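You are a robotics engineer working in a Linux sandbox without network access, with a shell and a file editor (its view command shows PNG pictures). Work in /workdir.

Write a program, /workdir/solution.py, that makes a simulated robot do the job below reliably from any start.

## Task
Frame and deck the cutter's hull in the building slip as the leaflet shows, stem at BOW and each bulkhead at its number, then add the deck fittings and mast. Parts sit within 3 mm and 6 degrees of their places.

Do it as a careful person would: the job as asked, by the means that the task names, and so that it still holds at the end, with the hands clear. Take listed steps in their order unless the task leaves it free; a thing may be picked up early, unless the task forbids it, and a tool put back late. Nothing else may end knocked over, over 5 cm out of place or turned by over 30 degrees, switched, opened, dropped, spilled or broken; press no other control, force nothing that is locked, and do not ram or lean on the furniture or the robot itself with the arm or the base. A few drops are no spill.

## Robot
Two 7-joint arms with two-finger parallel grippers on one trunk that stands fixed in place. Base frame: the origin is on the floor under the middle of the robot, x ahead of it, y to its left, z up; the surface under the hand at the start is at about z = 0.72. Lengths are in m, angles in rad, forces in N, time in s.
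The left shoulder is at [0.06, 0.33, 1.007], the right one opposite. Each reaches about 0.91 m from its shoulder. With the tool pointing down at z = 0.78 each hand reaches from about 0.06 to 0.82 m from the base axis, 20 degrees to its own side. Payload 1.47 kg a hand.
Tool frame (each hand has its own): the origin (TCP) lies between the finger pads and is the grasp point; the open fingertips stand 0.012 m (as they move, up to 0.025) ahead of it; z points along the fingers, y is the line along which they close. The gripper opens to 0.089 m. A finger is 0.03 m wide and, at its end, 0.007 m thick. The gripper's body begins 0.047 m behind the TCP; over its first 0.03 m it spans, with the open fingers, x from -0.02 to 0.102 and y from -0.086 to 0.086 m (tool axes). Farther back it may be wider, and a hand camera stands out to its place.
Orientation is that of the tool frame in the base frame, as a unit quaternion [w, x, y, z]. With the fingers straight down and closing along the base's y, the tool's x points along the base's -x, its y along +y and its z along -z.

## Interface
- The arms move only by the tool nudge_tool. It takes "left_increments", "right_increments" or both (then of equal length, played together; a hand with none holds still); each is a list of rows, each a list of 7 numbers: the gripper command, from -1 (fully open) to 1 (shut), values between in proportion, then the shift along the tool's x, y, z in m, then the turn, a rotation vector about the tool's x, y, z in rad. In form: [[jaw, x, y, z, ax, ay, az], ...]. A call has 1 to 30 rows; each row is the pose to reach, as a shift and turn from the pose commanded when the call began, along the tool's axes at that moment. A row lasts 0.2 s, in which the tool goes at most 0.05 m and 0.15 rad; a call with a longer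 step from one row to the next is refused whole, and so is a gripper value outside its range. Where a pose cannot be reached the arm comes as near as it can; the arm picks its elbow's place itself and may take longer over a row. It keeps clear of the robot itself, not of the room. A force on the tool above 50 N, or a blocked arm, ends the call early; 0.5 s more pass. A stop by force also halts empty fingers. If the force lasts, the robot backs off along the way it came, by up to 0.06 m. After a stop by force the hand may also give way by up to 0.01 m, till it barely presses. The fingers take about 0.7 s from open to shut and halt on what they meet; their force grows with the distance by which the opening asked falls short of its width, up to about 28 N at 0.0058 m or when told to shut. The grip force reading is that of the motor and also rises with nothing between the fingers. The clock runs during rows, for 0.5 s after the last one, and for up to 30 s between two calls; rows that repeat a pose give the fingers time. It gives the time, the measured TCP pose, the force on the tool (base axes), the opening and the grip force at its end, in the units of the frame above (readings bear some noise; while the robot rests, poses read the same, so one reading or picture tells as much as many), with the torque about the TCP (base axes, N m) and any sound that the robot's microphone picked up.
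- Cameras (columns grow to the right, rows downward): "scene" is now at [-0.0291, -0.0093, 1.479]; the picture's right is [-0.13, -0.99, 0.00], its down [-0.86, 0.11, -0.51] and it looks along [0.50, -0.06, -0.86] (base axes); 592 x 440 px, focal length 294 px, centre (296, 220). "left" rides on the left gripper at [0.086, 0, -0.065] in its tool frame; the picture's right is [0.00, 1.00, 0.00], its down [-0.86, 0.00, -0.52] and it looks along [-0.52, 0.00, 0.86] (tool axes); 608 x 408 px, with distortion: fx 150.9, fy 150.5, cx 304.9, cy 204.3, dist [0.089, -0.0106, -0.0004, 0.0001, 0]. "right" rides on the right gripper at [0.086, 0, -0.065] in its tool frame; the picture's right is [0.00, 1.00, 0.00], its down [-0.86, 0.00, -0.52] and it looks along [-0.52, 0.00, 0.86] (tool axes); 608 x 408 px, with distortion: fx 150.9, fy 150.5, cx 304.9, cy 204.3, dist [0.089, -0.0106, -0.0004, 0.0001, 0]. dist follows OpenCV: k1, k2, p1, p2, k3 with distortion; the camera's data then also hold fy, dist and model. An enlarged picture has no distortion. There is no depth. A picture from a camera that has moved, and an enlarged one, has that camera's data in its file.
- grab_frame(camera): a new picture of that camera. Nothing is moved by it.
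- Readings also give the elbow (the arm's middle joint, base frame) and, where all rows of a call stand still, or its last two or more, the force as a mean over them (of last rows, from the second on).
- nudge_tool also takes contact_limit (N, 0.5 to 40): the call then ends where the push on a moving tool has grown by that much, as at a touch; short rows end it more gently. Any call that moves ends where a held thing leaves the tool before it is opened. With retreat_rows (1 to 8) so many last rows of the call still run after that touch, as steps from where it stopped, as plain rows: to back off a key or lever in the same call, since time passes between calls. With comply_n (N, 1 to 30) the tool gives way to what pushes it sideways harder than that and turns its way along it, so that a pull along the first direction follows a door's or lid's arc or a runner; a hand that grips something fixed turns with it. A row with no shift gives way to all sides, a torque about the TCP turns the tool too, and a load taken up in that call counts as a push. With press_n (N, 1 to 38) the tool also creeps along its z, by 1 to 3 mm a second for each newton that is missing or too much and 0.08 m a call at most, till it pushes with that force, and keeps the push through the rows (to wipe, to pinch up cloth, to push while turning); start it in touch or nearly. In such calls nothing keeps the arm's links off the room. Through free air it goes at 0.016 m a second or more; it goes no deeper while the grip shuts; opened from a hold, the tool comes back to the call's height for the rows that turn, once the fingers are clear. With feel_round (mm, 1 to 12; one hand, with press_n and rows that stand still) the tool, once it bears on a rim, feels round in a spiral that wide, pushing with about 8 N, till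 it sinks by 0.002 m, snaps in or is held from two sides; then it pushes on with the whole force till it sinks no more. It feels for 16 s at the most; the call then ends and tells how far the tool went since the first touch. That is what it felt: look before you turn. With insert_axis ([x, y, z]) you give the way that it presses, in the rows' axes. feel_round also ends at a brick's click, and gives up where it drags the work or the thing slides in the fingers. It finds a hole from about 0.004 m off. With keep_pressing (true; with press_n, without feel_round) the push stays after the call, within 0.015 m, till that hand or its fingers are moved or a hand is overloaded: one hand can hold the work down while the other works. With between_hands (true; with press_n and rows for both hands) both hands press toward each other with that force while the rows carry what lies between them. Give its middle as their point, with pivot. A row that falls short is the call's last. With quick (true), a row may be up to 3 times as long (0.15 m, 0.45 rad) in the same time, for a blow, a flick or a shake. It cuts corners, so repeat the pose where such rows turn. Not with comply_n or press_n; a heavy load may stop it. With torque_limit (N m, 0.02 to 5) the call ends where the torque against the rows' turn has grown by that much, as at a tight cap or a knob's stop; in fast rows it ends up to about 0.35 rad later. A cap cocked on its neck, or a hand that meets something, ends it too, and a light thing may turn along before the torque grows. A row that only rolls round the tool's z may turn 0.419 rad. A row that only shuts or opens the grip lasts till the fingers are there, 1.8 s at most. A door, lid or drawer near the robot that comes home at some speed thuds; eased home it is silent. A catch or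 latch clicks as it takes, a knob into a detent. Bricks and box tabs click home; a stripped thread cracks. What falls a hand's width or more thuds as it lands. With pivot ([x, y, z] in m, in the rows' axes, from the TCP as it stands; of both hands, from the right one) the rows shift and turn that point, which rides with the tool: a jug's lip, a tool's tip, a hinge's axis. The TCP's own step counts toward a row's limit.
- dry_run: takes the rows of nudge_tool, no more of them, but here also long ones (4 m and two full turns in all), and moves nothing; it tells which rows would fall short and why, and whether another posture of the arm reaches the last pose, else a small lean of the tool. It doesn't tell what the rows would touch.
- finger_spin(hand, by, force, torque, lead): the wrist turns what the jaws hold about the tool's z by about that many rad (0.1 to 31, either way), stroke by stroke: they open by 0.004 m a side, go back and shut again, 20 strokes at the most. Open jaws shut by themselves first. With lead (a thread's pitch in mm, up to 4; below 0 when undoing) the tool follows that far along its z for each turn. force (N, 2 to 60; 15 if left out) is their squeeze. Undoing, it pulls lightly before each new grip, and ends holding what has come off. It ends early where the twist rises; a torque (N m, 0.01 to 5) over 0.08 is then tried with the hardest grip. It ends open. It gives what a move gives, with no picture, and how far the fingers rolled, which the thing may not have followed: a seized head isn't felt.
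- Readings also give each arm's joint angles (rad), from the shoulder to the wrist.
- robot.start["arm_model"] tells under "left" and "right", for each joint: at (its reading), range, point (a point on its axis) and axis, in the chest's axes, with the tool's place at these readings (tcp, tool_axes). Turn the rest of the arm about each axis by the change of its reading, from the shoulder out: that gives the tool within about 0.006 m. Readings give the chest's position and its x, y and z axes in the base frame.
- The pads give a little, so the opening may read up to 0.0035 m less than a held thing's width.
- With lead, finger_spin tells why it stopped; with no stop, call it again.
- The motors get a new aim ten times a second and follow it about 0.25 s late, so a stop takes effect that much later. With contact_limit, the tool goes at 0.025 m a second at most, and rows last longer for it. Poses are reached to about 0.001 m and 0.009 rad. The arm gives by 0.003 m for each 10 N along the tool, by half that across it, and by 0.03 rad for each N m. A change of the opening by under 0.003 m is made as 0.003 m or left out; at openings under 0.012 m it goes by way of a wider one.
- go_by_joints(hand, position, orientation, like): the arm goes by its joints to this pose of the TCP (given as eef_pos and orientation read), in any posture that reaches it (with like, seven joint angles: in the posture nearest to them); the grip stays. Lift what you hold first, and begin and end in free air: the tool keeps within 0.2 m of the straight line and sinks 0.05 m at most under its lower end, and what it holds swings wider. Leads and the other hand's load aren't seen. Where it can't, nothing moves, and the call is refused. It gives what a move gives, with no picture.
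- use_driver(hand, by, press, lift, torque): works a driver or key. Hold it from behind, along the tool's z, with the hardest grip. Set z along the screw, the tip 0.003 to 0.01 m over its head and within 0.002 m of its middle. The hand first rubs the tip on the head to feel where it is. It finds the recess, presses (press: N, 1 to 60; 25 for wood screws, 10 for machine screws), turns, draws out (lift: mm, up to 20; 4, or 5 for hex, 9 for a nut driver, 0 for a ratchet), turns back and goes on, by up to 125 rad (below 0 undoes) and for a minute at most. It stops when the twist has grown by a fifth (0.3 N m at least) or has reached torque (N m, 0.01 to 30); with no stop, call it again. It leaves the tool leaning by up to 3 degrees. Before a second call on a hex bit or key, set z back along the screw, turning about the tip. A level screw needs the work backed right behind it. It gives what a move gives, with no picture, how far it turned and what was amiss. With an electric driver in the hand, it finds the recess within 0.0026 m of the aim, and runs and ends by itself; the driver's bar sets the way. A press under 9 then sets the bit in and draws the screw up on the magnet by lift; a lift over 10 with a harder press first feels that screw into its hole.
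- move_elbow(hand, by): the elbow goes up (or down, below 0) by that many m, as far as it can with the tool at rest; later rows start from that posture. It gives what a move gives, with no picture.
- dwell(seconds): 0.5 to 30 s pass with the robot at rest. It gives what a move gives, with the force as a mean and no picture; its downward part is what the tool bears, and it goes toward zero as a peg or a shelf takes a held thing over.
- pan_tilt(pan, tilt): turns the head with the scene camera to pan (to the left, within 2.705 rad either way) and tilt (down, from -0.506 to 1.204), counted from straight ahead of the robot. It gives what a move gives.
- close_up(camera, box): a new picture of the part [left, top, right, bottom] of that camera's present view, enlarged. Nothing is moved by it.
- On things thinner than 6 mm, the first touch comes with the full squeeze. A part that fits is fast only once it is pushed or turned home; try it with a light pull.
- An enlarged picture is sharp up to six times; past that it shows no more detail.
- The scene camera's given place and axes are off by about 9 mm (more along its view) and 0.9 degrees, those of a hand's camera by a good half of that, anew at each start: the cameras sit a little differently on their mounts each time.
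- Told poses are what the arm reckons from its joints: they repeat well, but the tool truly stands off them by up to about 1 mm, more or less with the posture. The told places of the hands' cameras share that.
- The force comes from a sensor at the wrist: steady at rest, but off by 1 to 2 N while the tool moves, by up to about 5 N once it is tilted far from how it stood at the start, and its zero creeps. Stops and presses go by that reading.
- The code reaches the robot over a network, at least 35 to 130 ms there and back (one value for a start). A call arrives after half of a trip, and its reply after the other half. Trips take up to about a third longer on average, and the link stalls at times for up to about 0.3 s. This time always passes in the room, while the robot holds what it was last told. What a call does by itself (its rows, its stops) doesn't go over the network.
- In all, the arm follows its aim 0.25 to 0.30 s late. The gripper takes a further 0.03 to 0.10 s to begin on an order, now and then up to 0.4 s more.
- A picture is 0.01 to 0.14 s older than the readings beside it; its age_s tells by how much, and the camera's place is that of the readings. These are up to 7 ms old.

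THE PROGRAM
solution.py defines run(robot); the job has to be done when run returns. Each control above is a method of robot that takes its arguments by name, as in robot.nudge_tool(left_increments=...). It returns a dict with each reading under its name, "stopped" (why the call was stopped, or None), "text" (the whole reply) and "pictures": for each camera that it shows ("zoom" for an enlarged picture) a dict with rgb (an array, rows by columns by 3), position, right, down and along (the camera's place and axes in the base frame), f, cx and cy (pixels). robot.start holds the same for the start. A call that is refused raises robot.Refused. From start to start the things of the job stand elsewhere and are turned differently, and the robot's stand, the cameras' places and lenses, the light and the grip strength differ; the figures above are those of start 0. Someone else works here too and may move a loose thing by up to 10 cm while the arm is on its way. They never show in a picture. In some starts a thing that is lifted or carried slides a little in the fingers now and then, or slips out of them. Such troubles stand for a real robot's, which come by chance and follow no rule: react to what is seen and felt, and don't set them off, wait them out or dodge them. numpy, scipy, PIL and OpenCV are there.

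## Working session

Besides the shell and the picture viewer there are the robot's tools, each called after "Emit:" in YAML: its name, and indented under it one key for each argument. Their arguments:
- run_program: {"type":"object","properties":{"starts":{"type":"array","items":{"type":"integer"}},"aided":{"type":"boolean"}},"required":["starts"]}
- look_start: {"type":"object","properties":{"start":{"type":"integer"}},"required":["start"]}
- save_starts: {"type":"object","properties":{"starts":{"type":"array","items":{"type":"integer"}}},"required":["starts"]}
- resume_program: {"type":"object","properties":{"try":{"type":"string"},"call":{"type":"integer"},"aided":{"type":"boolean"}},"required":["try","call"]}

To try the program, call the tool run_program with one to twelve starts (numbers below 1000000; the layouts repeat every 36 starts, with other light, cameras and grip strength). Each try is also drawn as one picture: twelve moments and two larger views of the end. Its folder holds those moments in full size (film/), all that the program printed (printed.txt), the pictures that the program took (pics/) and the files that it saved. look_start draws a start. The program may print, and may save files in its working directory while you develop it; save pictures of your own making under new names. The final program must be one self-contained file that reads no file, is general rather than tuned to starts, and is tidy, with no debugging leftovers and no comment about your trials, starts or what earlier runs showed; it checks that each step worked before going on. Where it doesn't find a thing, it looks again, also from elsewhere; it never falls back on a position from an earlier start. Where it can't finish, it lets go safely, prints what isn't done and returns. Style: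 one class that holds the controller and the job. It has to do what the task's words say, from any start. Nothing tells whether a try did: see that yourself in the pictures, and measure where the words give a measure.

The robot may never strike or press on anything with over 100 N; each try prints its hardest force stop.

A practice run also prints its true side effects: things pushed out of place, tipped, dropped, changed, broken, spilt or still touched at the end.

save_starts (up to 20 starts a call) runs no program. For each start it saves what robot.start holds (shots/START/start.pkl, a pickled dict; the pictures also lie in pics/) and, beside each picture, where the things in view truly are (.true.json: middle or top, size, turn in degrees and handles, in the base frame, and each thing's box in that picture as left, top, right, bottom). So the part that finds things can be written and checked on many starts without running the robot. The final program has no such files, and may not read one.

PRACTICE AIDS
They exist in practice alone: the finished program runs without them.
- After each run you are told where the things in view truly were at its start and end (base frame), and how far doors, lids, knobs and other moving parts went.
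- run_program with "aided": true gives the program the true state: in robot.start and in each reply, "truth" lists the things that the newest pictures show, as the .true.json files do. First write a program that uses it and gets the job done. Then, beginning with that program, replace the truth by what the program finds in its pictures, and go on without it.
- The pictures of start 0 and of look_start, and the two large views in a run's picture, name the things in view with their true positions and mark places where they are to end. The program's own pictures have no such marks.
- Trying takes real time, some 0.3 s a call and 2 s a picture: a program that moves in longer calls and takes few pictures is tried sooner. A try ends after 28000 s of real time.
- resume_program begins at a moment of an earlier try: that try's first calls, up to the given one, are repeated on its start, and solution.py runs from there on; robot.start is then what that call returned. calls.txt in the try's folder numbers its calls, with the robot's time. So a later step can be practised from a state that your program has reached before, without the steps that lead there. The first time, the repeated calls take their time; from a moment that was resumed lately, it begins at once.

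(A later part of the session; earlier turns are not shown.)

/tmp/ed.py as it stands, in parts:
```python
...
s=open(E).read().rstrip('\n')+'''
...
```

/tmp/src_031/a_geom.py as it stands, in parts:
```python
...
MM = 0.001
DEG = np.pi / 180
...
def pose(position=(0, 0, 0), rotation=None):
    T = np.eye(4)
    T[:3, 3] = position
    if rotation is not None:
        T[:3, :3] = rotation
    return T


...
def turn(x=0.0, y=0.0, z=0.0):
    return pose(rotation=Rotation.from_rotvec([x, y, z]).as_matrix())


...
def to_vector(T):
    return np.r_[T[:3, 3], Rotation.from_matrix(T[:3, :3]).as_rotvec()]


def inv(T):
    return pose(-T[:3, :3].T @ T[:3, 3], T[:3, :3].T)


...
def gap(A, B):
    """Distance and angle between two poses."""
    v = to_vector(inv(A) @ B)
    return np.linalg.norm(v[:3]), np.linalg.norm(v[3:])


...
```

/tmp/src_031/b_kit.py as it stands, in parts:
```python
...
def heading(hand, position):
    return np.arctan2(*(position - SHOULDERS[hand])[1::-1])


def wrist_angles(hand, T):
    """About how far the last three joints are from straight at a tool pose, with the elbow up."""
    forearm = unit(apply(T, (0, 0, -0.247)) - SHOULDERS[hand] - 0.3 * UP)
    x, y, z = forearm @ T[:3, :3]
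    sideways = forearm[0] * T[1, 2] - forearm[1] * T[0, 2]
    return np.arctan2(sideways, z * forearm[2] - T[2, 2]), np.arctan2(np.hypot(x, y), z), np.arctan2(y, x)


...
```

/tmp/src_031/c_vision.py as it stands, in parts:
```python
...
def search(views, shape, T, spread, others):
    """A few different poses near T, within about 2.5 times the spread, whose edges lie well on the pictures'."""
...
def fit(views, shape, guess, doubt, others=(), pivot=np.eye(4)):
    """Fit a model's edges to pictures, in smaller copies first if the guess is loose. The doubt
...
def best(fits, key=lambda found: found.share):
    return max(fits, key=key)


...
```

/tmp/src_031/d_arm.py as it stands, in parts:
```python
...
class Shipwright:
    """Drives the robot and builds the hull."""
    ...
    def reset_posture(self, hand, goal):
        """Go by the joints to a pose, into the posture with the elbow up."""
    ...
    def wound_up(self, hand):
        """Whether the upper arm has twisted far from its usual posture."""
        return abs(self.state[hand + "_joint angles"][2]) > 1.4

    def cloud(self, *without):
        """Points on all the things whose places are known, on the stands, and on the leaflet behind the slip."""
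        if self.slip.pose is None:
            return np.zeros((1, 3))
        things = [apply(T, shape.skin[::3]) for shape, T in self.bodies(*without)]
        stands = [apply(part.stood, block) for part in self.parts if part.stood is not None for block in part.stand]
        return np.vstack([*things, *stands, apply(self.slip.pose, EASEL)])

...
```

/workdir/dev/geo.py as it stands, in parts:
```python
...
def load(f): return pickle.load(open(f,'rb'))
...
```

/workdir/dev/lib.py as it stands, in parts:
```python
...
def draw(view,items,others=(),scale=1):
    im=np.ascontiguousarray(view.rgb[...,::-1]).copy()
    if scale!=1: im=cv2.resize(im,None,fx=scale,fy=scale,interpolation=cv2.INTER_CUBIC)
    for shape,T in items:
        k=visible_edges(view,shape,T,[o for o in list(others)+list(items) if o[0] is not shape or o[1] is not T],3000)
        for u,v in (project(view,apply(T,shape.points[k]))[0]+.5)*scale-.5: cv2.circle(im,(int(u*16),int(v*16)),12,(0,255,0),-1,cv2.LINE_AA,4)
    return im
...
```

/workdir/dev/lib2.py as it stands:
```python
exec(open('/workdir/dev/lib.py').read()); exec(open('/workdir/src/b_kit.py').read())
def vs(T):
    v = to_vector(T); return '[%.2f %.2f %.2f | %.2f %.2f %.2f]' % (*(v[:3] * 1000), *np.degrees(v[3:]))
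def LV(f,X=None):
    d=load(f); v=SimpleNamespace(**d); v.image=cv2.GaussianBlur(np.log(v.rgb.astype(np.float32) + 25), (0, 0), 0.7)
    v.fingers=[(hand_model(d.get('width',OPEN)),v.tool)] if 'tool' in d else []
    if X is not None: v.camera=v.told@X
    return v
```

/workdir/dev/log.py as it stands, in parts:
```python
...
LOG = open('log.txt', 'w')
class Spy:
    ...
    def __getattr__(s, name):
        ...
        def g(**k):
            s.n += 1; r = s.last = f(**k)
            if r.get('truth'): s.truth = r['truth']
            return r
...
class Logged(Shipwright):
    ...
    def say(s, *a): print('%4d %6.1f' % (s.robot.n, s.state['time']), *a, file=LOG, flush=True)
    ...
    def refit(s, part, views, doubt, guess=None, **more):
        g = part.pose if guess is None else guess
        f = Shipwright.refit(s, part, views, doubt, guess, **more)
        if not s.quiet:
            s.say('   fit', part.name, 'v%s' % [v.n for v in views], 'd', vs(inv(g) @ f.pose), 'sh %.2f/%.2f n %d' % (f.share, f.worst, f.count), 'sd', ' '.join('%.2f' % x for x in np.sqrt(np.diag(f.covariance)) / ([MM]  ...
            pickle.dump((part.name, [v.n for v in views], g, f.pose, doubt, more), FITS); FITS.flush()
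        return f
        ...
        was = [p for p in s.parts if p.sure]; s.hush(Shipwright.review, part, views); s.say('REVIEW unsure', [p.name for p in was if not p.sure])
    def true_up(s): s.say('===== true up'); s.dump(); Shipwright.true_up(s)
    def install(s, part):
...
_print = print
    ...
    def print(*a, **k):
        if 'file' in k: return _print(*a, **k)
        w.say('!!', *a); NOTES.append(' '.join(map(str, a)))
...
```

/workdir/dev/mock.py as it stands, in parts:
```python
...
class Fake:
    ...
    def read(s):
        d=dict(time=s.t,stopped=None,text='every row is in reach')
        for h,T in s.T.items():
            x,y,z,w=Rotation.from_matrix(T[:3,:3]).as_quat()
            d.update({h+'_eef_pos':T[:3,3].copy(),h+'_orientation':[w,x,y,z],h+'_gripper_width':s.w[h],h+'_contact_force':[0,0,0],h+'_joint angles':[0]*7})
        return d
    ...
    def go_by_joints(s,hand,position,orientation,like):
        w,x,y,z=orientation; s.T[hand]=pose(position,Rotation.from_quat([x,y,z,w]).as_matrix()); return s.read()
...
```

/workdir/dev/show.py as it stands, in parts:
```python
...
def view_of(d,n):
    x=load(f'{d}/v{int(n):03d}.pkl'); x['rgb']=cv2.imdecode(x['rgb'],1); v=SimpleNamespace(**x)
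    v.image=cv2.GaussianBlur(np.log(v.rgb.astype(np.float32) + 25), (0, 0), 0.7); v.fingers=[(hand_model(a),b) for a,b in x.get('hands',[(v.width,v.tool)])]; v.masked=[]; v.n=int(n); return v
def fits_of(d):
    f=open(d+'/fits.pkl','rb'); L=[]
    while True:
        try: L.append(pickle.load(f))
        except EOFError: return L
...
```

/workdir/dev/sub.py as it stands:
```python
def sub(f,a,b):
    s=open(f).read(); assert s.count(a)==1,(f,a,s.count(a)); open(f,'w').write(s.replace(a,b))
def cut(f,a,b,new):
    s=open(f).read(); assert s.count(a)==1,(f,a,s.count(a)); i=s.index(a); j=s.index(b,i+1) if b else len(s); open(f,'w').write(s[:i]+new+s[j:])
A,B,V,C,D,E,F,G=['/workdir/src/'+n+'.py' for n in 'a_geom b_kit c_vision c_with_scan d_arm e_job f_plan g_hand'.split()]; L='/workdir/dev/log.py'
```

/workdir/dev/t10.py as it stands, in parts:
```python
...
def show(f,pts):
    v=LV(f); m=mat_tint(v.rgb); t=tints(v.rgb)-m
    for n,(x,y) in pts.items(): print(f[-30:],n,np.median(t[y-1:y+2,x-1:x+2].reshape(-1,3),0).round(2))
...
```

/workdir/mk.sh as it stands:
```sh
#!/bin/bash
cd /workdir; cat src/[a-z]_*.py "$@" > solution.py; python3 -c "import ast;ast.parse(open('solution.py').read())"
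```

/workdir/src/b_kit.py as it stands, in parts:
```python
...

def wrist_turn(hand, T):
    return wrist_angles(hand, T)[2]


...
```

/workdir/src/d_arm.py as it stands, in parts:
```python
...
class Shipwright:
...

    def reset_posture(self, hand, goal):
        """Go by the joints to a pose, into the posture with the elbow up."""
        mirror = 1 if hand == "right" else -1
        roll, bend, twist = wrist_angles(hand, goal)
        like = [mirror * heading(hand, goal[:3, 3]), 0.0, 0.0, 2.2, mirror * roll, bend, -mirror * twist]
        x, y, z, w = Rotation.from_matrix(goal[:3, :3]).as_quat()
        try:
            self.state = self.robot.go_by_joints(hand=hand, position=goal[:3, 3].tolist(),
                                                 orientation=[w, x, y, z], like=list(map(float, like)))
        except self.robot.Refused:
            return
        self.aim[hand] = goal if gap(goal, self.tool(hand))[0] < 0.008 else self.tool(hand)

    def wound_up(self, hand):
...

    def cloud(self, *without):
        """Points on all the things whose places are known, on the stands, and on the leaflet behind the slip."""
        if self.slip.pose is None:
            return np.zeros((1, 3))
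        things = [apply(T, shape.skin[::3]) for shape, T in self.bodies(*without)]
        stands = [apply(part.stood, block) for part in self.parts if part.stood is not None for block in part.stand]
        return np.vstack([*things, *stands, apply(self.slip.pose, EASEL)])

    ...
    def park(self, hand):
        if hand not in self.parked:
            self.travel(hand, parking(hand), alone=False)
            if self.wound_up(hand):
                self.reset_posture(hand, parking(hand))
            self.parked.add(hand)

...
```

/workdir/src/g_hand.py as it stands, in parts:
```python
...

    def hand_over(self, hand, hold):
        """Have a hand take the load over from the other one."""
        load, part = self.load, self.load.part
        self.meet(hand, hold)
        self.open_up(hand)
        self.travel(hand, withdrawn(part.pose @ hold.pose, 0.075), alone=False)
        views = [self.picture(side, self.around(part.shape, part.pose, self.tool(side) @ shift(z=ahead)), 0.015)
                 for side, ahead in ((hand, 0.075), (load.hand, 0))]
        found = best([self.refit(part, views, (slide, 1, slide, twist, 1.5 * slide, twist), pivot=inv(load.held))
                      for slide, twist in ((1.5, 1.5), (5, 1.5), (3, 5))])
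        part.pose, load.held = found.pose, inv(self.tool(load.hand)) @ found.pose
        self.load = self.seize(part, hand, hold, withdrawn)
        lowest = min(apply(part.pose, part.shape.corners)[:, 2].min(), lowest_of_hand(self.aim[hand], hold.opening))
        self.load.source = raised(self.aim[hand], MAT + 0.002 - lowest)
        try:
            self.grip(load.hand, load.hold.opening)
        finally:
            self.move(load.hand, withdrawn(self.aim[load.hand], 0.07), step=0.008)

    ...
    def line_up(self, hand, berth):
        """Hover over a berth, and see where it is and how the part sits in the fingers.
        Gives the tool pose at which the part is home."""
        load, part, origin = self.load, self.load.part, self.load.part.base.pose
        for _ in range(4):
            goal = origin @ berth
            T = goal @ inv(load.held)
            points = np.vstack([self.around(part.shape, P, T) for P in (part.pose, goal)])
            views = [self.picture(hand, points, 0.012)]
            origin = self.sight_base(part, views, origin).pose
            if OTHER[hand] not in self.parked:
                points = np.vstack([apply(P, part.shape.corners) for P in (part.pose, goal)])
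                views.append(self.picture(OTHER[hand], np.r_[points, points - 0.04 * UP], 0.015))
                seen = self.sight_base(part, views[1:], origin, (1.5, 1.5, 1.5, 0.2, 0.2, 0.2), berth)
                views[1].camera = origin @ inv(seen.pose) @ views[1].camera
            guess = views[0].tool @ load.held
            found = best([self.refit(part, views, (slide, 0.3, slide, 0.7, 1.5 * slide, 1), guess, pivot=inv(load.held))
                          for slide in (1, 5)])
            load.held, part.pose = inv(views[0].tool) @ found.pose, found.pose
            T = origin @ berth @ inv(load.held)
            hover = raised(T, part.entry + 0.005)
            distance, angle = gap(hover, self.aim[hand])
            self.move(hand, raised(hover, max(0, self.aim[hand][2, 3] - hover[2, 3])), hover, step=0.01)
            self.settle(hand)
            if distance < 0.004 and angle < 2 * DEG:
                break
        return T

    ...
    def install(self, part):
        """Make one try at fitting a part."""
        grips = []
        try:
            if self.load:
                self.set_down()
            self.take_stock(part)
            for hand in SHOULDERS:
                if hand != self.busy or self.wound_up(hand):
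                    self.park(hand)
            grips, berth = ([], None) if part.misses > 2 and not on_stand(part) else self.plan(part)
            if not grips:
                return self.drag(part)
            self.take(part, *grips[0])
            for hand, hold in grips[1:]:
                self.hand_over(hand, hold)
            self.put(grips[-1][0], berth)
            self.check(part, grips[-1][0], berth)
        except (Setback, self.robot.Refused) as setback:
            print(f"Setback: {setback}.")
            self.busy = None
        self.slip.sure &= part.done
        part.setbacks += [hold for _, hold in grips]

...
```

View /workdir/pics/m.png

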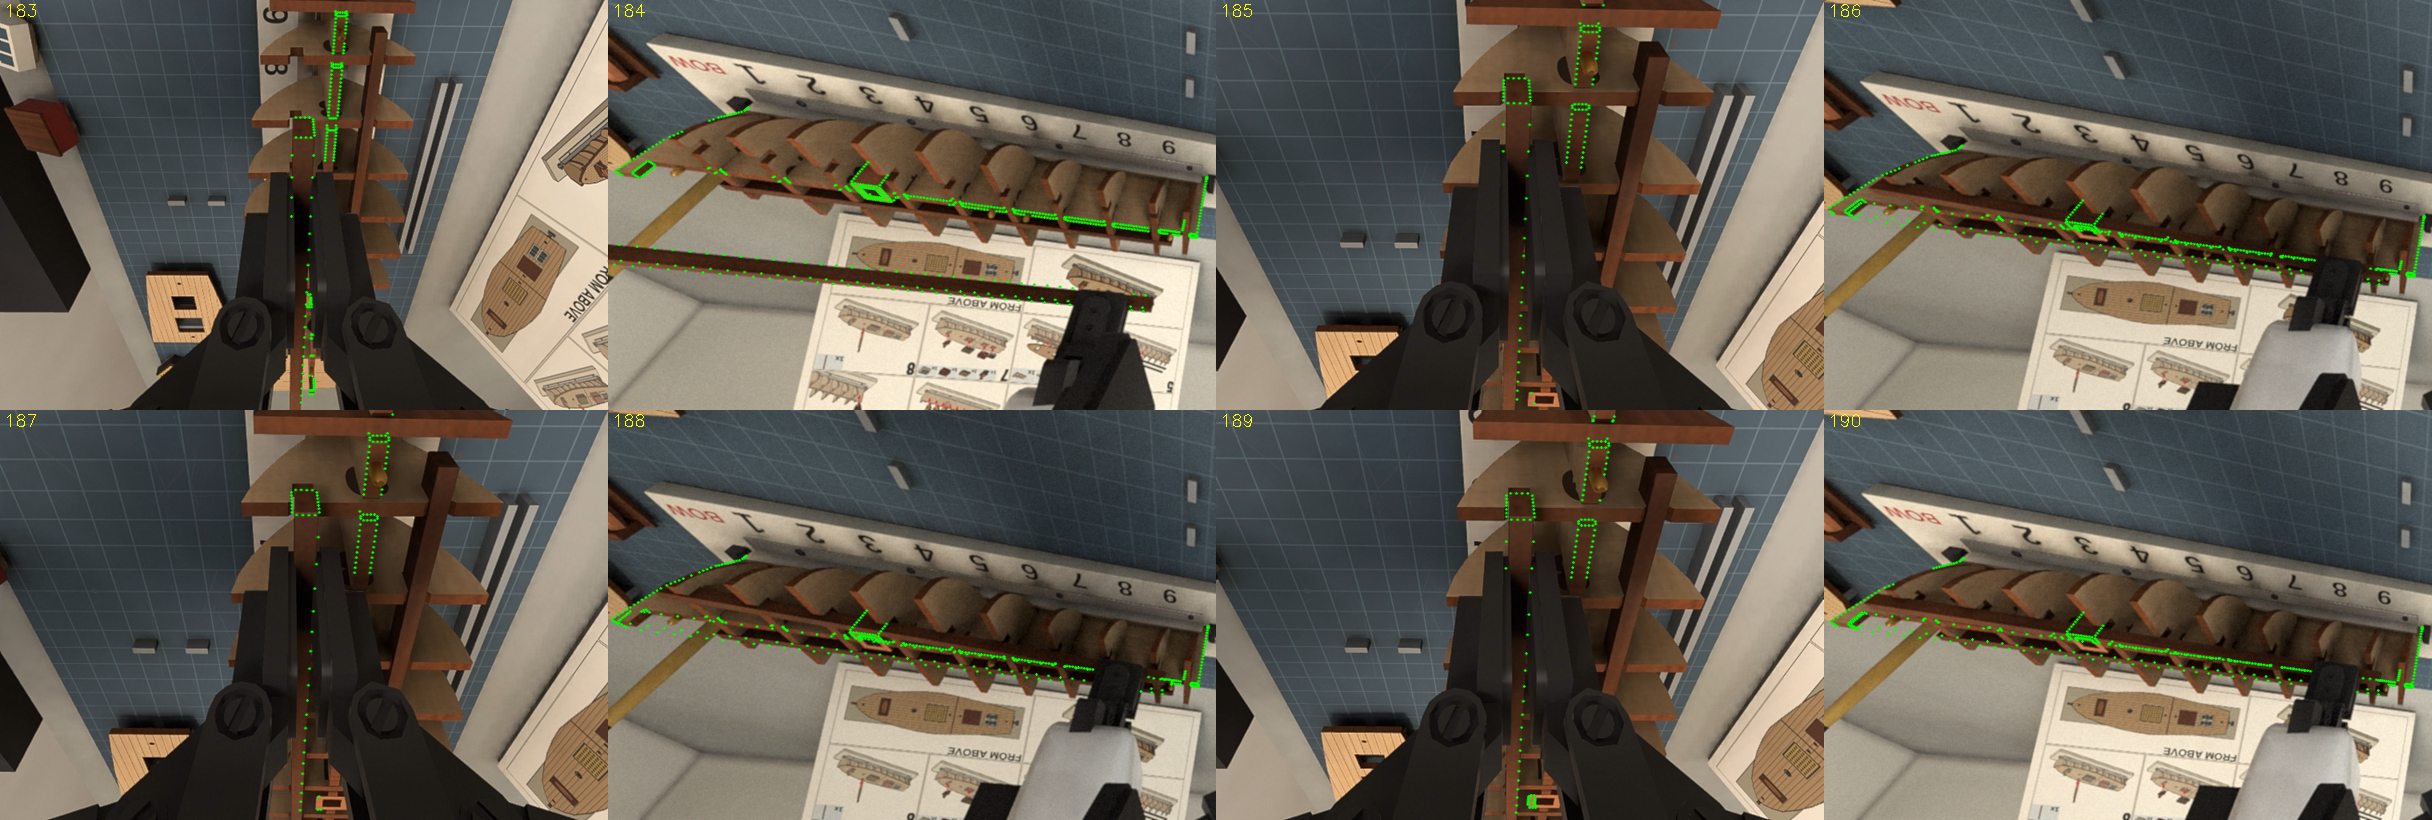

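```bash
cd /workdir; cat dev/show.py; cat src/c_vision.py
```

```text
# show.py rundir cols n1 n2 ... : views with the fits made on them
exec(open('/workdir/dev/lib2.py').read())
def view_of(d,n):
    x=load(f'{d}/v{int(n):03d}.pkl'); x['rgb']=cv2.imdecode(x['rgb'],1); v=SimpleNamespace(**x)
    v.image=cv2.GaussianBlur(np.log(v.rgb.astype(np.float32) + 25), (0, 0), 0.7); v.fingers=[(hand_model(a),b) for a,b in x.get('hands',[(v.width,v.tool)])]; v.masked=[]; v.n=int(n); return v
def fits_of(d):
    f=open(d+'/fits.pkl','rb'); L=[]
    while True:
        try: L.append(pickle.load(f))
        except EOFError: return L
SL=new_part("slip", slip_model(), (0, 0, 0), None, [], rest=16, entry=0, caught=0, twins=1); P={p.name:p for p in [SL,*sum(leaflet(SL),[])]}
if __name__=='__main__':
    d=glob.glob('/workdir/runs/'+sys.argv[1])[0]; F=fits_of(d); L=[]
    for n in sys.argv[3:]:
        raw=n.startswith('r'); n=int(n.lstrip('r')); v=view_of(d,n)
        last={f[0]:f[3] for f in F if n in f[1]} if not raw else {}
        im=draw(v,[(P[k].shape,T) for k,T in last.items()],[(P[k].shape,T) for k,T in v.poses.items() if T is not None and k not in last])
        cv2.putText(im,str(n),(4,16),0,.55,(0,255,255),1); L.append(im)
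    sheet(L,'m',int(sys.argv[2]))


# ---------------------------------------------------------------- fitting models to pictures

def project(view, points):
    """Pixels and depths of points of the base frame."""
    local = apply(inv(view.camera), points)
    depth = np.maximum(local[..., 2], 1e-4)
    return view.f * local[..., :2] / depth[..., None] + view.centre, depth


def in_picture(view, pixels, margin):
    size = np.array(view.image.shape[1::-1])
    return np.all((pixels >= margin) & (pixels <= size - 1 - margin), axis=-1)


def visible_edges(view, shape, T, others, most=700):
    """Indices of the edge points of a model that show as a clean line in a view."""
    eye = view.camera[:3, 3]
    points = apply(T, shape.points)
    pixels, depth = project(view, points)
    sight = unit(apply(inv(T), eye) - shape.points)
    facing = np.einsum("nkd,nd->nk", shape.normals, sight)
    breadth = facing * shape.breadths * (view.f / depth)[:, None]
    front = breadth > 0.7
    sliver = (front & (breadth < 3.0)).any(1)
    outline = (facing[:, 0] > 0) != (facing[:, 1] > 0)
    lengthwise = np.abs(np.sum(shape.tangents * sight, 1)) > 0.96
    keep = np.where(shape.rounded, outline, front.any(1) & ~sliver) & ~lengthwise
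    index = np.flatnonzero(keep & in_picture(view, pixels, 4) & (depth > 0.02))
    index = index[~hidden(points[index], eye, [(shape, T), *others, *view.fingers])]
    if len(index) > most:
        index = index[np.linspace(0, len(index) - 1, most).astype(int)]
    return index


def edge_profiles(view, shape, T, index, reach):
    """For edge points: the edge strength across each, out to reach (m), and how many
    pixels the point goes across for each unit of a small shift and turn of the model."""
    local = shape.points[index]
    points = apply(T, local)
    pixels, depth = project(view, points)
    along = unit(project(view, points + 1e-4 * shape.tangents[index] @ T[:3, :3].T)[0] - pixels)
    across = along[:, ::-1] * (1, -1)
    slope = np.c_[across * view.f, -np.sum(across * (pixels - view.centre), 1)] / depth[:, None]
    slope = slope @ view.camera[:3, :3].T @ T[:3, :3]
    radius = int(np.clip(reach * view.f / np.median(depth), 4, 70))
    offsets = np.arange(-radius - 1, radius + 2)[None, :, None]
    colours = 0
    for slide in (-1.5, 0, 1.5):
        grid = ((pixels + slide * along)[:, None] + offsets * across[:, None]).astype(np.float32)
        colours = colours + cv2.remap(view.image, grid, None, cv2.INTER_LINEAR,
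                                      borderMode=cv2.BORDER_REPLICATE) / 3
    strength = np.linalg.norm(colours[:, 2:] - colours[:, :-2], axis=2) / 2
    return strength, np.c_[slope, np.cross(local, slope)], radius


def edge_peaks(strength, radius, keep=6):
    """Places (pixels from the middle) and weights of the strongest edges in each profile."""
    before, middle, after = strength[:, :-2], strength[:, 1:-1], strength[:, 2:]
    height = np.where((middle >= before) & (middle > after), middle, 0)
    fine = 0.5 * (before - after) / np.minimum(before - 2 * middle + after, -1e-9)
    order = np.argsort(-height, axis=1)[:, :keep]
    place = order + 1 - radius + np.clip(np.take_along_axis(fine, order, 1), -0.5, 0.5)
    return place, edge_weight(np.take_along_axis(height, order, 1))


def edge_weight(strength):
    return strength ** 2 / (strength ** 2 + 0.022 ** 2)


def sway(shape, spread):
    """How far a model's corners go at most with each column of a spread."""
    moves = spread[:3].T[:, None] + np.cross(spread[3:].T[:, None], shape.corners)
    return np.linalg.norm(moves, axis=2).max(1)


def importance(slopes):
    """Weights of edge points, more for the few that tell what the many others leave open."""
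    leverage = np.sum(slopes @ np.linalg.inv(slopes.T @ slopes + 30 * np.eye(6)) * slopes, 1)
    weights = np.minimum((leverage / (leverage.mean() + 1e-9) + 1e-9) ** 0.75, 6)
    return weights / weights.sum()


def search(views, shape, T, spread, others):
    """A few different poses near T, within about 2.5 times the spread, whose edges lie well on the pictures'."""
    reach = 2.5 * np.linalg.norm(sway(shape, spread))
    tables = []
    for view in views:
        index = visible_edges(view, shape, T, others, 500 // len(views) + 100)
        if len(index) > 5:
            strength, slope, radius = edge_profiles(view, shape, T, index, reach)
            weight = edge_weight(strength).astype(np.float32)
            tables.append((weight - cv2.blur(weight, (21, 1)), slope @ spread, radius))
    if not tables:
        return [T]
    slopes = np.vstack([table[1] for table in tables])
    counts = importance(slopes)
    metric = (slopes.T * counts) @ slopes
    counts = np.split(counts, np.cumsum([len(table[1]) for table in tables])[:-1])
    random = np.random.default_rng(0)
    trials = np.r_[np.zeros((1, 6)), random.normal(size=(3000, 6)) * random.uniform(0.3, 1.6, (3000, 1))]
    for blur, keep in ((2.5, 30), (1.8, 20), (1.2, 10), (0.8, 3)):
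        score = -0.002 * np.sum(trials ** 2, 1)
        for (weight, slope, radius), count in zip(tables, counts):
            soft = cv2.GaussianBlur(weight, (0, 0), blur, sigmaY=0.01) * np.sqrt(blur)
            column = np.clip(np.round(trials @ slope.T + radius), 0, 2 * radius).astype(int)
            score = score + soft[np.arange(len(soft)), column] @ count
        trials, leaders = trials[np.argsort(-score)], []
        while len(trials) and len(leaders) < keep:
            leaders.append(trials[0])
            apart = trials - trials[0]
            trials = trials[np.sum(apart @ metric * apart, 1) > 2.0]
        jitter = random.normal(size=(1200, 6)) * blur / 7 * random.random((1200, 1))
        trials = np.r_[leaders, np.resize(leaders, (1200, 6)) + jitter]
    return [T @ from_vector(spread @ leader) for leader in leaders]


def refine(views, shape, T, guess, spread, others):
    """Draw a model's edges onto the nearest edges of the pictures. Gives the pose, its covariance,
    and the share of the model's edge points that lie on an edge, in all views and in the worst."""
    prior = np.linalg.inv(spread @ spread.T)
    for widths in ((2.2, 1.8, 1.5), (1.8, 1.4, 1.1), (1.1, 0.9, 0.7, 0.7)):
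        places, weights, slopes = [], [], []
        for view in views:
            index = visible_edges(view, shape, T, others)
            if len(index) > 5:
                strength, slope, radius = edge_profiles(view, shape, T, index, 0)
                place, weight = edge_peaks(strength, radius)
                places.append(place), weights.append(weight), slopes.append(slope)
        if not places:
            return SimpleNamespace(pose=guess, covariance=spread @ spread.T, share=0.0, worst=0.0, count=0)
        place, weight, slope = map(np.concatenate, (places, weights, slopes))
        step, strayed = np.zeros(6), to_vector(inv(guess) @ T)
        for width in widths:
            miss = place - (slope @ step)[:, None]
            claim = weight * np.exp(-0.5 * (miss / width) ** 2)
            claim /= claim.sum(1, keepdims=True) + 0.25
            trust = min(1.0, 60 / len(slope)) / (0.6 * width) ** 2
            information = trust * (slope.T * claim.sum(1)) @ slope + prior
            pull = trust * slope.T @ np.sum(claim * miss, 1) - prior @ (strayed + step)
            step = step + np.linalg.solve(information, pull)
        T = T @ from_vector(step)
    miss = place - (slope @ step)[:, None]
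    hits = np.max(weight * (np.abs(miss) < np.hypot(1, 0.00025 * np.linalg.norm(slope[:, :3], axis=1))[:, None]), 1)
    each = np.split(hits, np.cumsum([len(rows) for rows in slopes])[:-1])
    worst = min((np.mean(rows) for rows in each if len(rows) > 30), default=np.mean(hits))
    return SimpleNamespace(pose=T, covariance=np.linalg.inv(information), share=hits @ importance(slope @ spread),
                           worst=worst, count=len(hits))


def shrunk(view, factor):
    image = cv2.resize(view.image, None, fx=1 / factor, fy=1 / factor, interpolation=cv2.INTER_AREA)
    return SimpleNamespace(**{**vars(view), "image": cv2.GaussianBlur(image, (0, 0), 0.5), "f": view.f / factor,
                              "centre": (view.centre + 0.5) / factor - 0.5})


def fit(views, shape, guess, doubt, others=(), pivot=np.eye(4)):
    """Fit a model's edges to pictures, in smaller copies first if the guess is loose. The doubt
    tells how far off it may be, as shifts (mm) and turns (degrees) of a pivot on the model."""
    spread = adjoint(pivot) * np.multiply(doubt, [MM] * 3 + [DEG] * 3)
    scale = max(view.f / np.linalg.norm(view.camera[:3, 3] - guess[:3, 3]) for view in views)
    factor = min(4, int(scale * sway(shape, spread).max() / 3))
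    if factor > 1:
        small, starts = [shrunk(view, factor) for view in views], []
        for T in search(small, shape, guess, spread, others):
            rough = refine(small, shape, T, guess, spread, others)
            wider = np.linalg.inv(4 * rough.covariance) + np.linalg.inv(spread @ spread.T)
            starts += search(views, shape, rough.pose, np.linalg.cholesky(np.linalg.inv(wider)), others)[:1]
    else:
        starts = search(views, shape, guess, spread, others)
    return best([refine(views, shape, T, guess, spread, others) for T in starts])


def loosely(shape, distance):
    """The doubt of a pose that may be off by a distance (mm) at any end of a model."""
    return np.r_[[distance] * 3, np.minimum(distance * MM / sway(shape, np.eye(6))[3:] / DEG, 1.5 * distance)]


def merit(found):
    """The share of a fit, which counts for less where little of the model shows."""
    return found.share * min(1.0, found.count / 160)


def best(fits, key=lambda found: found.share):
    return max(fits, key=key)


def make_view(picture, tool, correction):
    image = cv2.GaussianBlur(np.log(picture["rgb"].astype(np.float32) + 25), (0, 0), 0.7)
    return SimpleNamespace(image=image, rgb=picture["rgb"], tool=tool, camera=tool @ MOUNT @ correction, f=picture["f"],
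                           centre=np.array([picture["cx"], picture["cy"]]) - 0.5, masked=[])


def solve_mount(views, fits):
    """How a hand's camera sits off its mount, from fits of one thing that rests level in
    its views. Gives that correction and the thing's pose."""
    seen = [inv(view.camera) @ found.pose for view, found in zip(views, fits)]
    scales = []
    for view, found in zip(views, fits):
        wobble = adjoint(inv(found.pose) @ view.tool) * ([0.0004] * 3 + [0.001] * 3)
        scales.append(np.linalg.inv(np.linalg.cholesky(9 * found.covariance + wobble @ wobble.T)))

    def thing(x):
        return pose(fits[0].pose[:3, 3] + x[6:9]) @ turn(z=yaw_of(fits[0].pose) + x[9])

    def misses(x):
        return np.array([scale @ to_vector(inv(thing(x)) @ view.tool @ MOUNT @ from_vector(x[:6]) @ T)
                         for view, T, scale in zip(views, seen, scales)])

    x = least_squares(lambda x: np.r_[misses(x).ravel(), x[:3] / 0.008, x[3:6] / 0.008], np.zeros(10),
                      loss="soft_l1", x_scale=0.001).x
    return from_vector(x[:6]), thing(x)
```

```bash
cd /workdir; cat > dev/t58.py <<'EOF'
exec(open('/workdir/dev/show.py').read().split("if __name__")[0])
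d='/workdir/runs/031_start77'; F=fits_of(d); name='starboard stringer'
f=[x for x in F if x[0]==name and x[1]==[185,186]][0]; g=f[2]; piv=f[5]['pivot']
V=[view_of(d,n) for n in (185,186)]; others=[(P[k].shape,T) for k,T in V[0].poses.items() if T is not None and k!=name]
b=[x for x in F if x[0]=='keel' and x[1]==[185]][0][3]; c=[x for x in F if x[0]=='keel' and x[1]==[186]][0][3]
V[1].camera=b@inv(c)@V[1].camera
L=[]
for ang in (0,1,2,3,-1):
    T=g@piv@turn(y=np.radians(ang))@inv(piv)
    r=fit(V,P[name].shape,T,(.3,.2,.3,.5,.3,.3),others,piv); print(ang,to_vector(inv(g@piv)@r.pose@piv)/([MM]*3+[DEG]*3),r.share,r.worst)
big=V[1]
im=draw(big,[(P[name].shape,g)],others); raw=big.rgb[...,::-1].copy()
im=np.vstack([cv2.resize(x[170:310],None,fx=3,fy=3,interpolation=cv2.INTER_CUBIC) for x in (im,raw)]); cv2.imwrite('/workdir/pics/m.png',im)
EOF
python3 dev/t58.py
```

```text
0 [-0.6944 -0.05   -0.2669  0.3105  0.3812  0.3067] 0.721123807448598 0.53556955
1 [-0.6561 -0.0527 -0.3609  0.3131  0.3466  0.3113] 0.73362978798033 0.53617686
2 [-0.4992 -0.1679 -0.0676 -0.1007  2.8806 -0.0459] 0.8689606117002112 0.84509945
3 [-0.4941 -0.1526 -0.0804 -0.1816  2.8903 -0.036 ] 0.8713750316190908 0.8461204
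-1 [-0.463  -0.1123 -0.7201  0.1765 -0.7973  0.3829] 0.6874342773752438 0.5526572
```

View /workdir/pics/m.png

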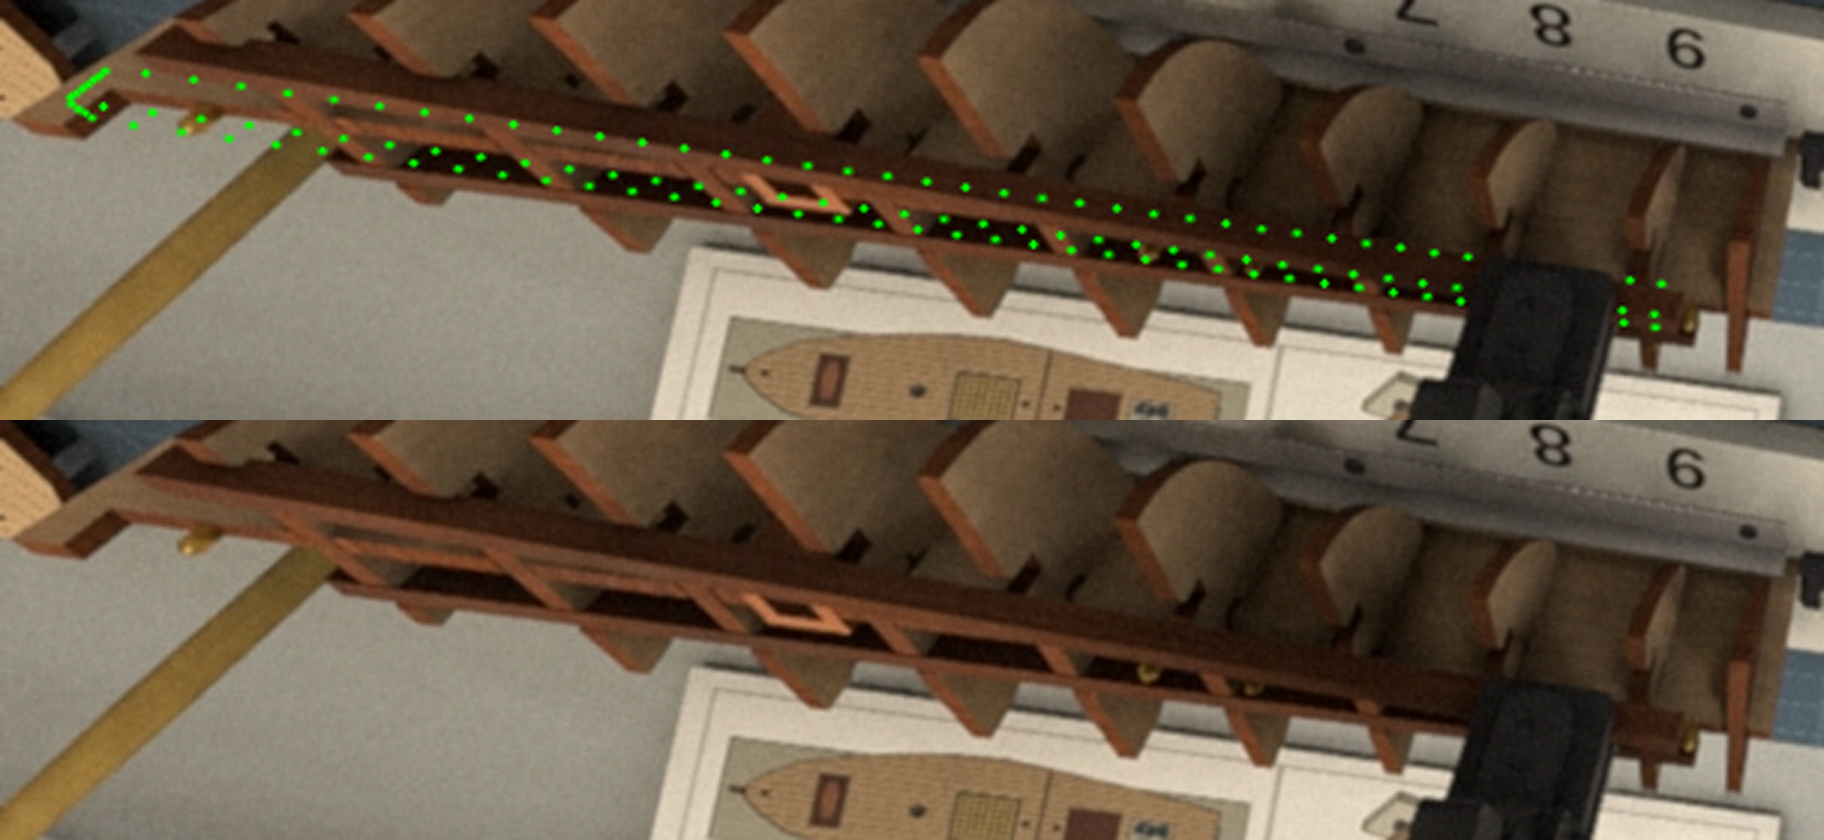

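```bash
cd /workdir; cat > dev/t59.py <<'EOF'
# in-hand fits of a run: do swung starts find something better?
exec(open('/workdir/dev/show.py').read().split("if __name__")[0])
import time
for d in sorted(glob.glob('/workdir/runs/'+sys.argv[1])):
    F=fits_of(d); seen=set()
    for i,f in enumerate(F):
        if len(f[1])!=2 or 'pivot' not in f[5] or tuple(f[1]) in seen or f[4][1]!=0.3: continue
        seen.add(tuple(f[1])); name=f[0]; g=f[2]; piv=f[5]['pivot']
        lines=[l for l in open(d+'/log.txt') if 'fit %s v%s'%(name,f[1]) in l]; sh=[tuple(map(float,l.split(' sh ')[1].split()[0].split('/'))) for l in lines]; b0=max(sh)
        if b0[1]>=float(sys.argv[2]): continue
        V=[view_of(d,n) for n in f[1]]; others=[(P[k].shape,T) for k,T in V[0].poses.items() if T is not None and k!=name]
        b,c=[[x for x in F if x[1]==[n] and 'base_of' in x[5]][0][3] for n in f[1]]; V[1].camera=b@inv(c)@V[1].camera
        t=time.time(); R=[fit(V,P[name].shape,g@piv@turn(y=a*DEG)@inv(piv),(1,.3,1,.7,.7,.7),others,piv) for a in (-8,-6,-4,-2,2,4,6,8)]; r=best(R)
        old=[x for x in F if x[0]==name and x[1]==f[1]][int(np.argmax([s[0] for s in sh]))][3]
        print(d[-11:],name,f[1],'old',b0,np.round(to_vector(inv(g@piv)@old@piv)/([MM]*3+[DEG]*3),1),'swung %.2f/%.2f'%(r.share,r.worst),np.round(to_vector(inv(g@piv)@r.pose@piv)/([MM]*3+[DEG]*3),1),'WINS'*(r.share>b0[0]+.01),'%.1fs'%(time.time()-t),flush=True)
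EOF
export OMP_NUM_THREADS=1; python3 dev/t59.py '028_start*' 0.75 > /tmp/a.txt & python3 dev/t59.py '031_start*' 0.75 > /tmp/b.txt; wait; wc -l /tmp/a.txt /tmp/b.txt; grep -h WINS /tmp/a.txt /tmp/b.txt | cut -c1-200; echo; grep -hv WINS /tmp/b.txt | shuf -n 12 | cut -c1-200
```

```text
0 /tmp/a.txt
0 /tmp/b.txt
0 total
Traceback (most recent call last):
  File "/workdir/dev/t59.py", line 15, in <module>
    print(d[-11:],name,f[1],'old',b0,np.round(to_vector(inv(g@piv)@old@piv)/([MM]*3+[DEG]*3),1),'swung %.2f/%.2f'%(r.share,r.worst),np.round(to_vector(inv(g@piv)@r.pose@piv)/([MM]*3+[DEG]*3),1),'WINS'*(r.share>b0[0]+.01),'%.1fs'%(time.time()-t),flush=True)
                                                                                                                                                                                                  ~~~~~~^^~~~~~~~~~~~~~~~~~~
TypeError: can't multiply sequence by non-int of type 'numpy.bool'
Traceback (most recent call last):
  File "/workdir/dev/t59.py", line 15, in <module>
    print(d[-11:],name,f[1],'old',b0,np.round(to_vector(inv(g@piv)@old@piv)/([MM]*3+[DEG]*3),1),'swung %.2f/%.2f'%(r.share,r.worst),np.round(to_vector(inv(g@piv)@r.pose@piv)/([MM]*3+[DEG]*3),1),'WINS'*(r.share>b0[0]+.01),'%.1fs'%(time.time()-t),flush=True)
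                                                                                                                                                                                                  ~~~~~~^^~~~~~~~~~~~~~~~~~~
TypeError: can't multiply sequence by non-int of type 'numpy.bool'
```

```bash
cd /workdir; sed -i "s/'WINS'\*(r.share>b0\[0\]+.01)/'WINS'*bool(r.share>b0[0]+.01)/" dev/t59.py; export OMP_NUM_THREADS=1; timeout 560 python3 dev/t59.py '028_start*' 0.75 > /tmp/a.txt & timeout 560 python3 dev/t59.py '031_start*' 0.75 > /tmp/b.txt; wait; wc -l /tmp/a.txt /tmp/b.txt; grep -h WINS /tmp/a.txt /tmp/b.txt | cut -c1-200; echo; grep -hv WINS /tmp/b.txt | shuf -n 10 | cut -c1-200
```

```text
  18 /tmp/a.txt
  33 /tmp/b.txt
  51 total
028_start66 bulkhead 6 [87, 88] old (0.89, 0.74) [-0.8  0.2  0.3 -0.2  0.1 -0. ] swung 0.90/0.82 [-0.9  0.1  0.1  0.1  0.3 -0.1] WINS 1.6s
028_start66 bulkhead 8 [105, 106] old (0.83, 0.65) [ 0.2  0.  -0.1  0.1  0.  -0. ] swung 0.94/0.93 [ 0.2 -0.  -0.1  0.1  0.1 -0.1] WINS 1.5s
028_start67 starboard stringer [135, 136] old (0.47, 0.36) [-0.6  0.   1.1  0.3  1.2  0.1] swung 0.61/0.63 [ 0.4 -0.3 -0.5 -0.3 -0.4  0.3] WINS 2.5s
028_start67 mast [187, 188] old (0.81, 0.72) [-0.  -0.   0.2 -0.   0.   0.3] swung 0.84/0.80 [-0.  -0.4  0.1 -0.2 -0.   0.1] WINS 1.2s
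031_start72 keel [73, 74] old (0.76, 0.69) [ 1.3  0.8 -0.5  0.4 -0.  -0.4] swung 0.79/0.70 [ 0.7  1.  -0.3  0.3  0.1 -0.5] WINS 2.8s
031_start72 windlass [193, 194] old (0.86, 0.71) [-0.1  0.4  0.7 -0.3  1.5 -0.4] swung 0.90/0.75 [ 0.8  0.6  0.4  0.1 -1.4  0.1] WINS 1.7s
031_start73 bulkhead 8 [103, 104] old (0.86, 0.72) [-0.2 -0.1 -0.3  0.3 -0.1  0. ] swung 0.90/0.83 [-0.2  0.1 -0.1  0.1 -0.2  0. ] WINS 1.6s
031_start73 bulkhead 8 [105, 106] old (0.83, 0.68) [ 0.  -0.  -0.  -0.1  0.   0. ] swung 0.86/0.75 [ 0.  -0.  -0.  -0.1 -0.   0. ] WINS 1.9s
031_start74 keel [39, 40] old (0.83, 0.73) [-0.1 -0.5 -0.6  0.3 -0.3  0.2] swung 0.84/0.73 [-0.1 -0.5 -0.6  0.3 -0.3  0.2] WINS 2.5s
031_start77 starboard stringer [185, 186] old (0.75, 0.72) [ 3.2 -0.7 -5.6 -0.1  0.  -0.1] swung 0.87/0.86 [-0.6 -0.2  0.  -0.5  2.9 -0. ] WINS 2.6s
031_start77 starboard stringer [187, 188] old (0.7, 0.49) [-0.5 -0.   0.1  0.2  1.1  0.3] swung 0.80/0.79 [-3.3  0.2  5.4 -1.   2.9  0.1] WINS 2.0s
031_start77 starboard stringer [189, 190] old (0.7, 0.61) [ 3.3 -0.  -4.8  0.7 -0.   0.2] swung 0.88/0.82 [-3.7  0.4  5.7 -0.5  1.7 -0.1] WINS 2.5s
031_start77 companion [267, 268] old (0.81, 0.73) [ 3.   0.   2.2  0.1 -6.6 -0. ] swung 0.84/0.82 [ 3.2  0.2  2.4  0.4 -6.9 -0.5] WINS 1.5s
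031_start77 mast [277, 278] old (0.8, 0.72) [ 0.1  0.3 -0.1  0.2 -0.  -1. ] swung 0.85/0.82 [ 0.  -0.6 -0.1 -0.3  0.   0.2] WINS 1.2s
031_start81 keel [41, 42] old (0.83, 0.72) [-0.3 -0.1  0.6 -0.2 -0.1  0.1] swung 0.84/0.73 [-0.3 -0.1  0.6 -0.2 -0.2  0.1] WINS 2.7s
031_start81 mast [193, 194] old (0.78, 0.65) [ 0.9 -0.1 -0.9 -0.1 -0.2  0.2] swung 0.83/0.76 [ 0.9 -0.3 -0.9 -0.2 -0.2  0.2] WINS 1.2s
031_start81 mast [195, 196] old (0.8, 0.69) [-0.2  0.1  0.2  0.1  0.   0.3] swung 0.83/0.77 [-0.2 -0.2  0.1 -0.1  0.1  0.2] WINS 1.2s
031_start82 mast [200, 201] old (0.82, 0.71) [ 0.8  0.3 -0.7  0.2 -0.2  0.4] swung 0.86/0.80 [ 0.9 -0.4 -0.7 -0.2 -0.2  0.2] WINS 1.2s

031_start73 starboard stringer [137, 138] old (0.88, 0.74) [ 0.3 -0.2 -0.1 -0.3  0.1  0.1] swung 0.89/0.74 [ 0.3 -0.2 -0.1 -0.2  0.   0.1]  3.1s
031_start78 keel [39, 40] old (0.86, 0.73) [ 0.9 -0.3 -1.9 -0.3 -0.  -0.1] swung 0.86/0.71 [ 0.9 -0.3 -1.9 -0.3 -0.1 -0.1]  2.7s
031_start77 starboard stringer [193, 194] old (0.7, 0.59) [ 0.6 -0.  -1.4  0.3  0.5 -0.5] swung 0.67/0.61 [-1.7  0.1  3.8  0.5  1.7  0.2]  1.0s
031_start78 bulkhead 4 [71, 72] old (0.89, 0.71) [-0.1 -0.  -0.2  0.4 -0.4 -0.2] swung 0.89/0.72 [-0.1 -0.  -0.2  0.4 -0.5 -0.2]  1.4s
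031_start78 fore deck [151, 152] old (0.81, 0.58) [-0.7 -1.1 -0.1 -0.6  0.  -0.4] swung 0.81/0.59 [-0.7 -1.1 -0.1 -0.6  0.  -0.4]  3.2s
031_start79 bulkhead 9 [113, 114] old (0.87, 0.7) [-0.  -0.1  0.1 -0.  -0.  -0. ] swung 0.87/0.71 [-0.  -0.1  0.  -0.1  0.1 -0. ]  1.5s
031_start77 starboard stringer [191, 192] old (0.73, 0.69) [ 4.4  0.1 -4.9 -0.1 -0.1  0.4] swung 0.71/0.61 [ 1.4 -0.2  0.2 -0.7  1.6 -0.3]  1.1s
031_start78 aft deck [143, 144] old (0.84, 0.73) [-0.3 -0.3  1.2 -0.7 -0.1 -0.7] swung 0.85/0.74 [-0.4 -0.3  1.2 -0.7 -0.  -0.8]  2.2s
031_start82 aft deck [156, 157] old (0.83, 0.7) [-0.2 -0.3  0.3 -0.  -0.1 -0.1] swung 0.83/0.70 [-0.2 -0.4  0.3 -0.  -0.2 -0.1]  2.2s
031_start81 keel [39, 40] old (0.85, 0.7) [ 0.3 -0.2 -0.6  0.3 -0.3  0.1] swung 0.85/0.70 [ 0.3 -0.2 -0.7  0.3 -0.2  0.1]  2.4s
```

```bash
cd /workdir; cat > /tmp/ed6.py <<'EOF'
exec(open('/workdir/dev/sub.py').read())
sub(G, """        found = best([self.refit(part, views, (slide, 1, slide, twist, 1.5 * slide, twist), pivot=inv(load.held))
                      for slide, twist in ((1.5, 1.5), (5, 1.5), (3, 5))])
        part.pose, load.held = found.pose, inv(self.tool(load.hand)) @ found.pose
""", """        self.sight_load(views, [(1.5, 1, 1.5, 1.5, 2.25, 1.5), (5, 1, 5, 1.5, 7.5, 1.5), (3, 1, 3, 5, 4.5, 5)])
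""")
sub(G, """            guess = views[0].tool @ load.held
            found = best([self.refit(part, views, (slide, 0.3, slide, 0.7, 1.5 * slide, 1), guess, pivot=inv(load.held))
                          for slide in (1, 5)])
            load.held, part.pose = inv(views[0].tool) @ found.pose, found.pose
""", """            self.sight_load(views, [(1, 0.3, 1, 0.7, 1.5, 1), (5, 0.3, 5, 0.7, 7.5, 1)])
""")
sub(G, """    def hand_over(self, hand, hold):""", """    def sight_load(self, views, doubts):
        \"\"\"See how the load sits in the fingers. If it does not show plainly, it may have swung about the pads.\"\"\"
        part, held, tool = self.load.part, self.load.held, self.tool(self.load.hand)
        fits = [self.refit(part, views, doubt, tool @ held, pivot=inv(held)) for doubt in doubts]
        if best(fits).worst < 0.8:
            fits += [self.refit(part, views, (1, 0.3, 1, 0.7, 0.7, 0.7), tool @ turn(y=swing) @ held, pivot=inv(held))
                     for swing in np.arange(-8, 9, 2) * DEG]
        part.pose = best(fits).pose
        self.load.held = inv(tool) @ part.pose

    def hand_over(self, hand, hold):""")
cut(D, "    def reset_posture(self, hand, goal):", "    def cloud(self", '''    def reset_posture(self, hand, goal):
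        """Go by the joints to a pose, into the posture with the elbow up."""
        x, y, z, w = Rotation.from_matrix(goal[:3, :3]).as_quat()
        with suppress(self.robot.Refused):
            self.state = self.robot.go_by_joints(hand=hand, position=goal[:3, 3].tolist(), orientation=[w, x, y, z],
                                                 like=elbow_up(hand, goal).tolist())
            self.aim[hand] = goal if gap(goal, self.tool(hand))[0] < 0.008 else self.tool(hand)

    def winding(self, hand):
        """How far the shoulder and the upper arm have twisted from the posture with the elbow up."""
        return np.abs(self.state[hand + "_joint angles"] - elbow_up(hand, self.aim[hand]))[[0, 2]].max()

''')
sub(D, "            if self.wound_up(hand):", "            if self.winding(hand) > 0.7:")
sub(G, "if hand != self.busy or self.wound_up(hand):", "if hand != self.busy or self.winding(hand) > 1.4:")
sub(B, """def wrist_turn(hand, T):""", """def elbow_up(hand, T):
    \"\"\"About what the joints read at a tool pose, with the elbow up.\"\"\"
    mirror = 1 if hand == "right" else -1
    roll, bend, twist = wrist_angles(hand, T)
    return np.array([mirror * heading(hand, T[:3, 3]), 0, 0, 2.2, mirror * roll, bend, -mirror * twist])


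def wrist_turn(hand, T):""")
sub(L, "            s.n += 1; r = s.last = f(**k)\n", """            try: r = s.last = f(**k)
            except s.Refused as e: _print('REFUSED', name, str(e)[:300], file=LOG, flush=True); raise
            s.n += 1
""")
sub(L, "    def true_up(s):", """    def reset_posture(s, hand, goal):
        a = s.state[hand + '_joint angles']; t = s.state['time']; Shipwright.reset_posture(s, hand, goal); s.say('   reset', hand, np.round(a, 1), np.round(s.state[hand + '_joint angles'], 1), '%.1fs' % (s.state['time'] - t))
    def true_up(s):""")
EOF
python3 /tmp/ed6.py; ./mk.sh; python3 dev/lint.py; grep -n "wound_up" src/*.py dev/log.py dev/mock.py; python3 - <<'EOF'
import re,glob,numpy as np,collections
C=collections.Counter()
for f in glob.glob('/workdir/runs/031_start*/log.txt'):
    for l in open(f):
        m=re.search(r'===== .*?\[(.*?)\] \[(.*?)\]',l)
        if m:
            for h,g in zip('LR',m.groups()): C[h,tuple(np.round(np.array(g.split(),float)[:3]*2)/2)]+=1
print(C.most_common(14))
EOF
```

```text
unused globals []
unused methods []
unknown self attrs []
long lines []
[(('R', (np.float64(-0.5), np.float64(-0.5), np.float64(0.0))), 58), (('L', (np.float64(0.5), np.float64(-0.5), np.float64(-0.5))), 40), (('L', (np.float64(0.0), np.float64(-0.5), np.float64(-0.5))), 29), (('L', (np.float64(1.0), np.float64(0.5), np.float64(-0.5))), 23), (('R', (np.float64(-1.5), np.float64(-1.0), np.float64(1.0))), 17), (('L', (np.float64(0.5), np.float64(-1.0), np.float64(-1.0))), 17), (('L', (np.float64(0.5), np.float64(-1.0), np.float64(-0.5))), 16), (('L', (np.float64(1.0), np.float64(-1.0), np.float64(-1.0))), 14), (('L', (np.float64(1.0), np.float64(0.5), np.float64(-0.0))), 13), (('R', (np.float64(-2.0), np.float64(-1.0), np.float64(1.0))), 12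), (('R', (np.float64(-0.5), np.float64(0.5), np.float64(1.0))), 12), (('R', (np.float64(-0.0), np.float64(0.0), np.float64(0.5))), 12), (('R', (np.float64(-0.5), np.float64(0.0), np.float64(1.0))), 12), (('L', (np.float64(-0.5), np.float64(-0.5), np.float64(-0.0))), 12)]
```

```bash
cd /workdir; export OMP_NUM_THREADS=1; sed -i 's/^SHARE = .*/SHARE = 0.3/' dev/e11.py; timeout 500 python3 dev/mock.py $(ls runs/031_start75/state*.pkl | head -1) 2>&1 | grep -E "NOT DONE|Setback|Error|Traceback|MEET|^[0-9]" ; ./mk.sh dev/log.py dev/e11.py; rm -rf /tmp/src_032; cp -r src /tmp/src_032
```

```text
  MEET [468 -7 895 | 16 -57 73] leans 55 55
560 1095.1999999999985
```

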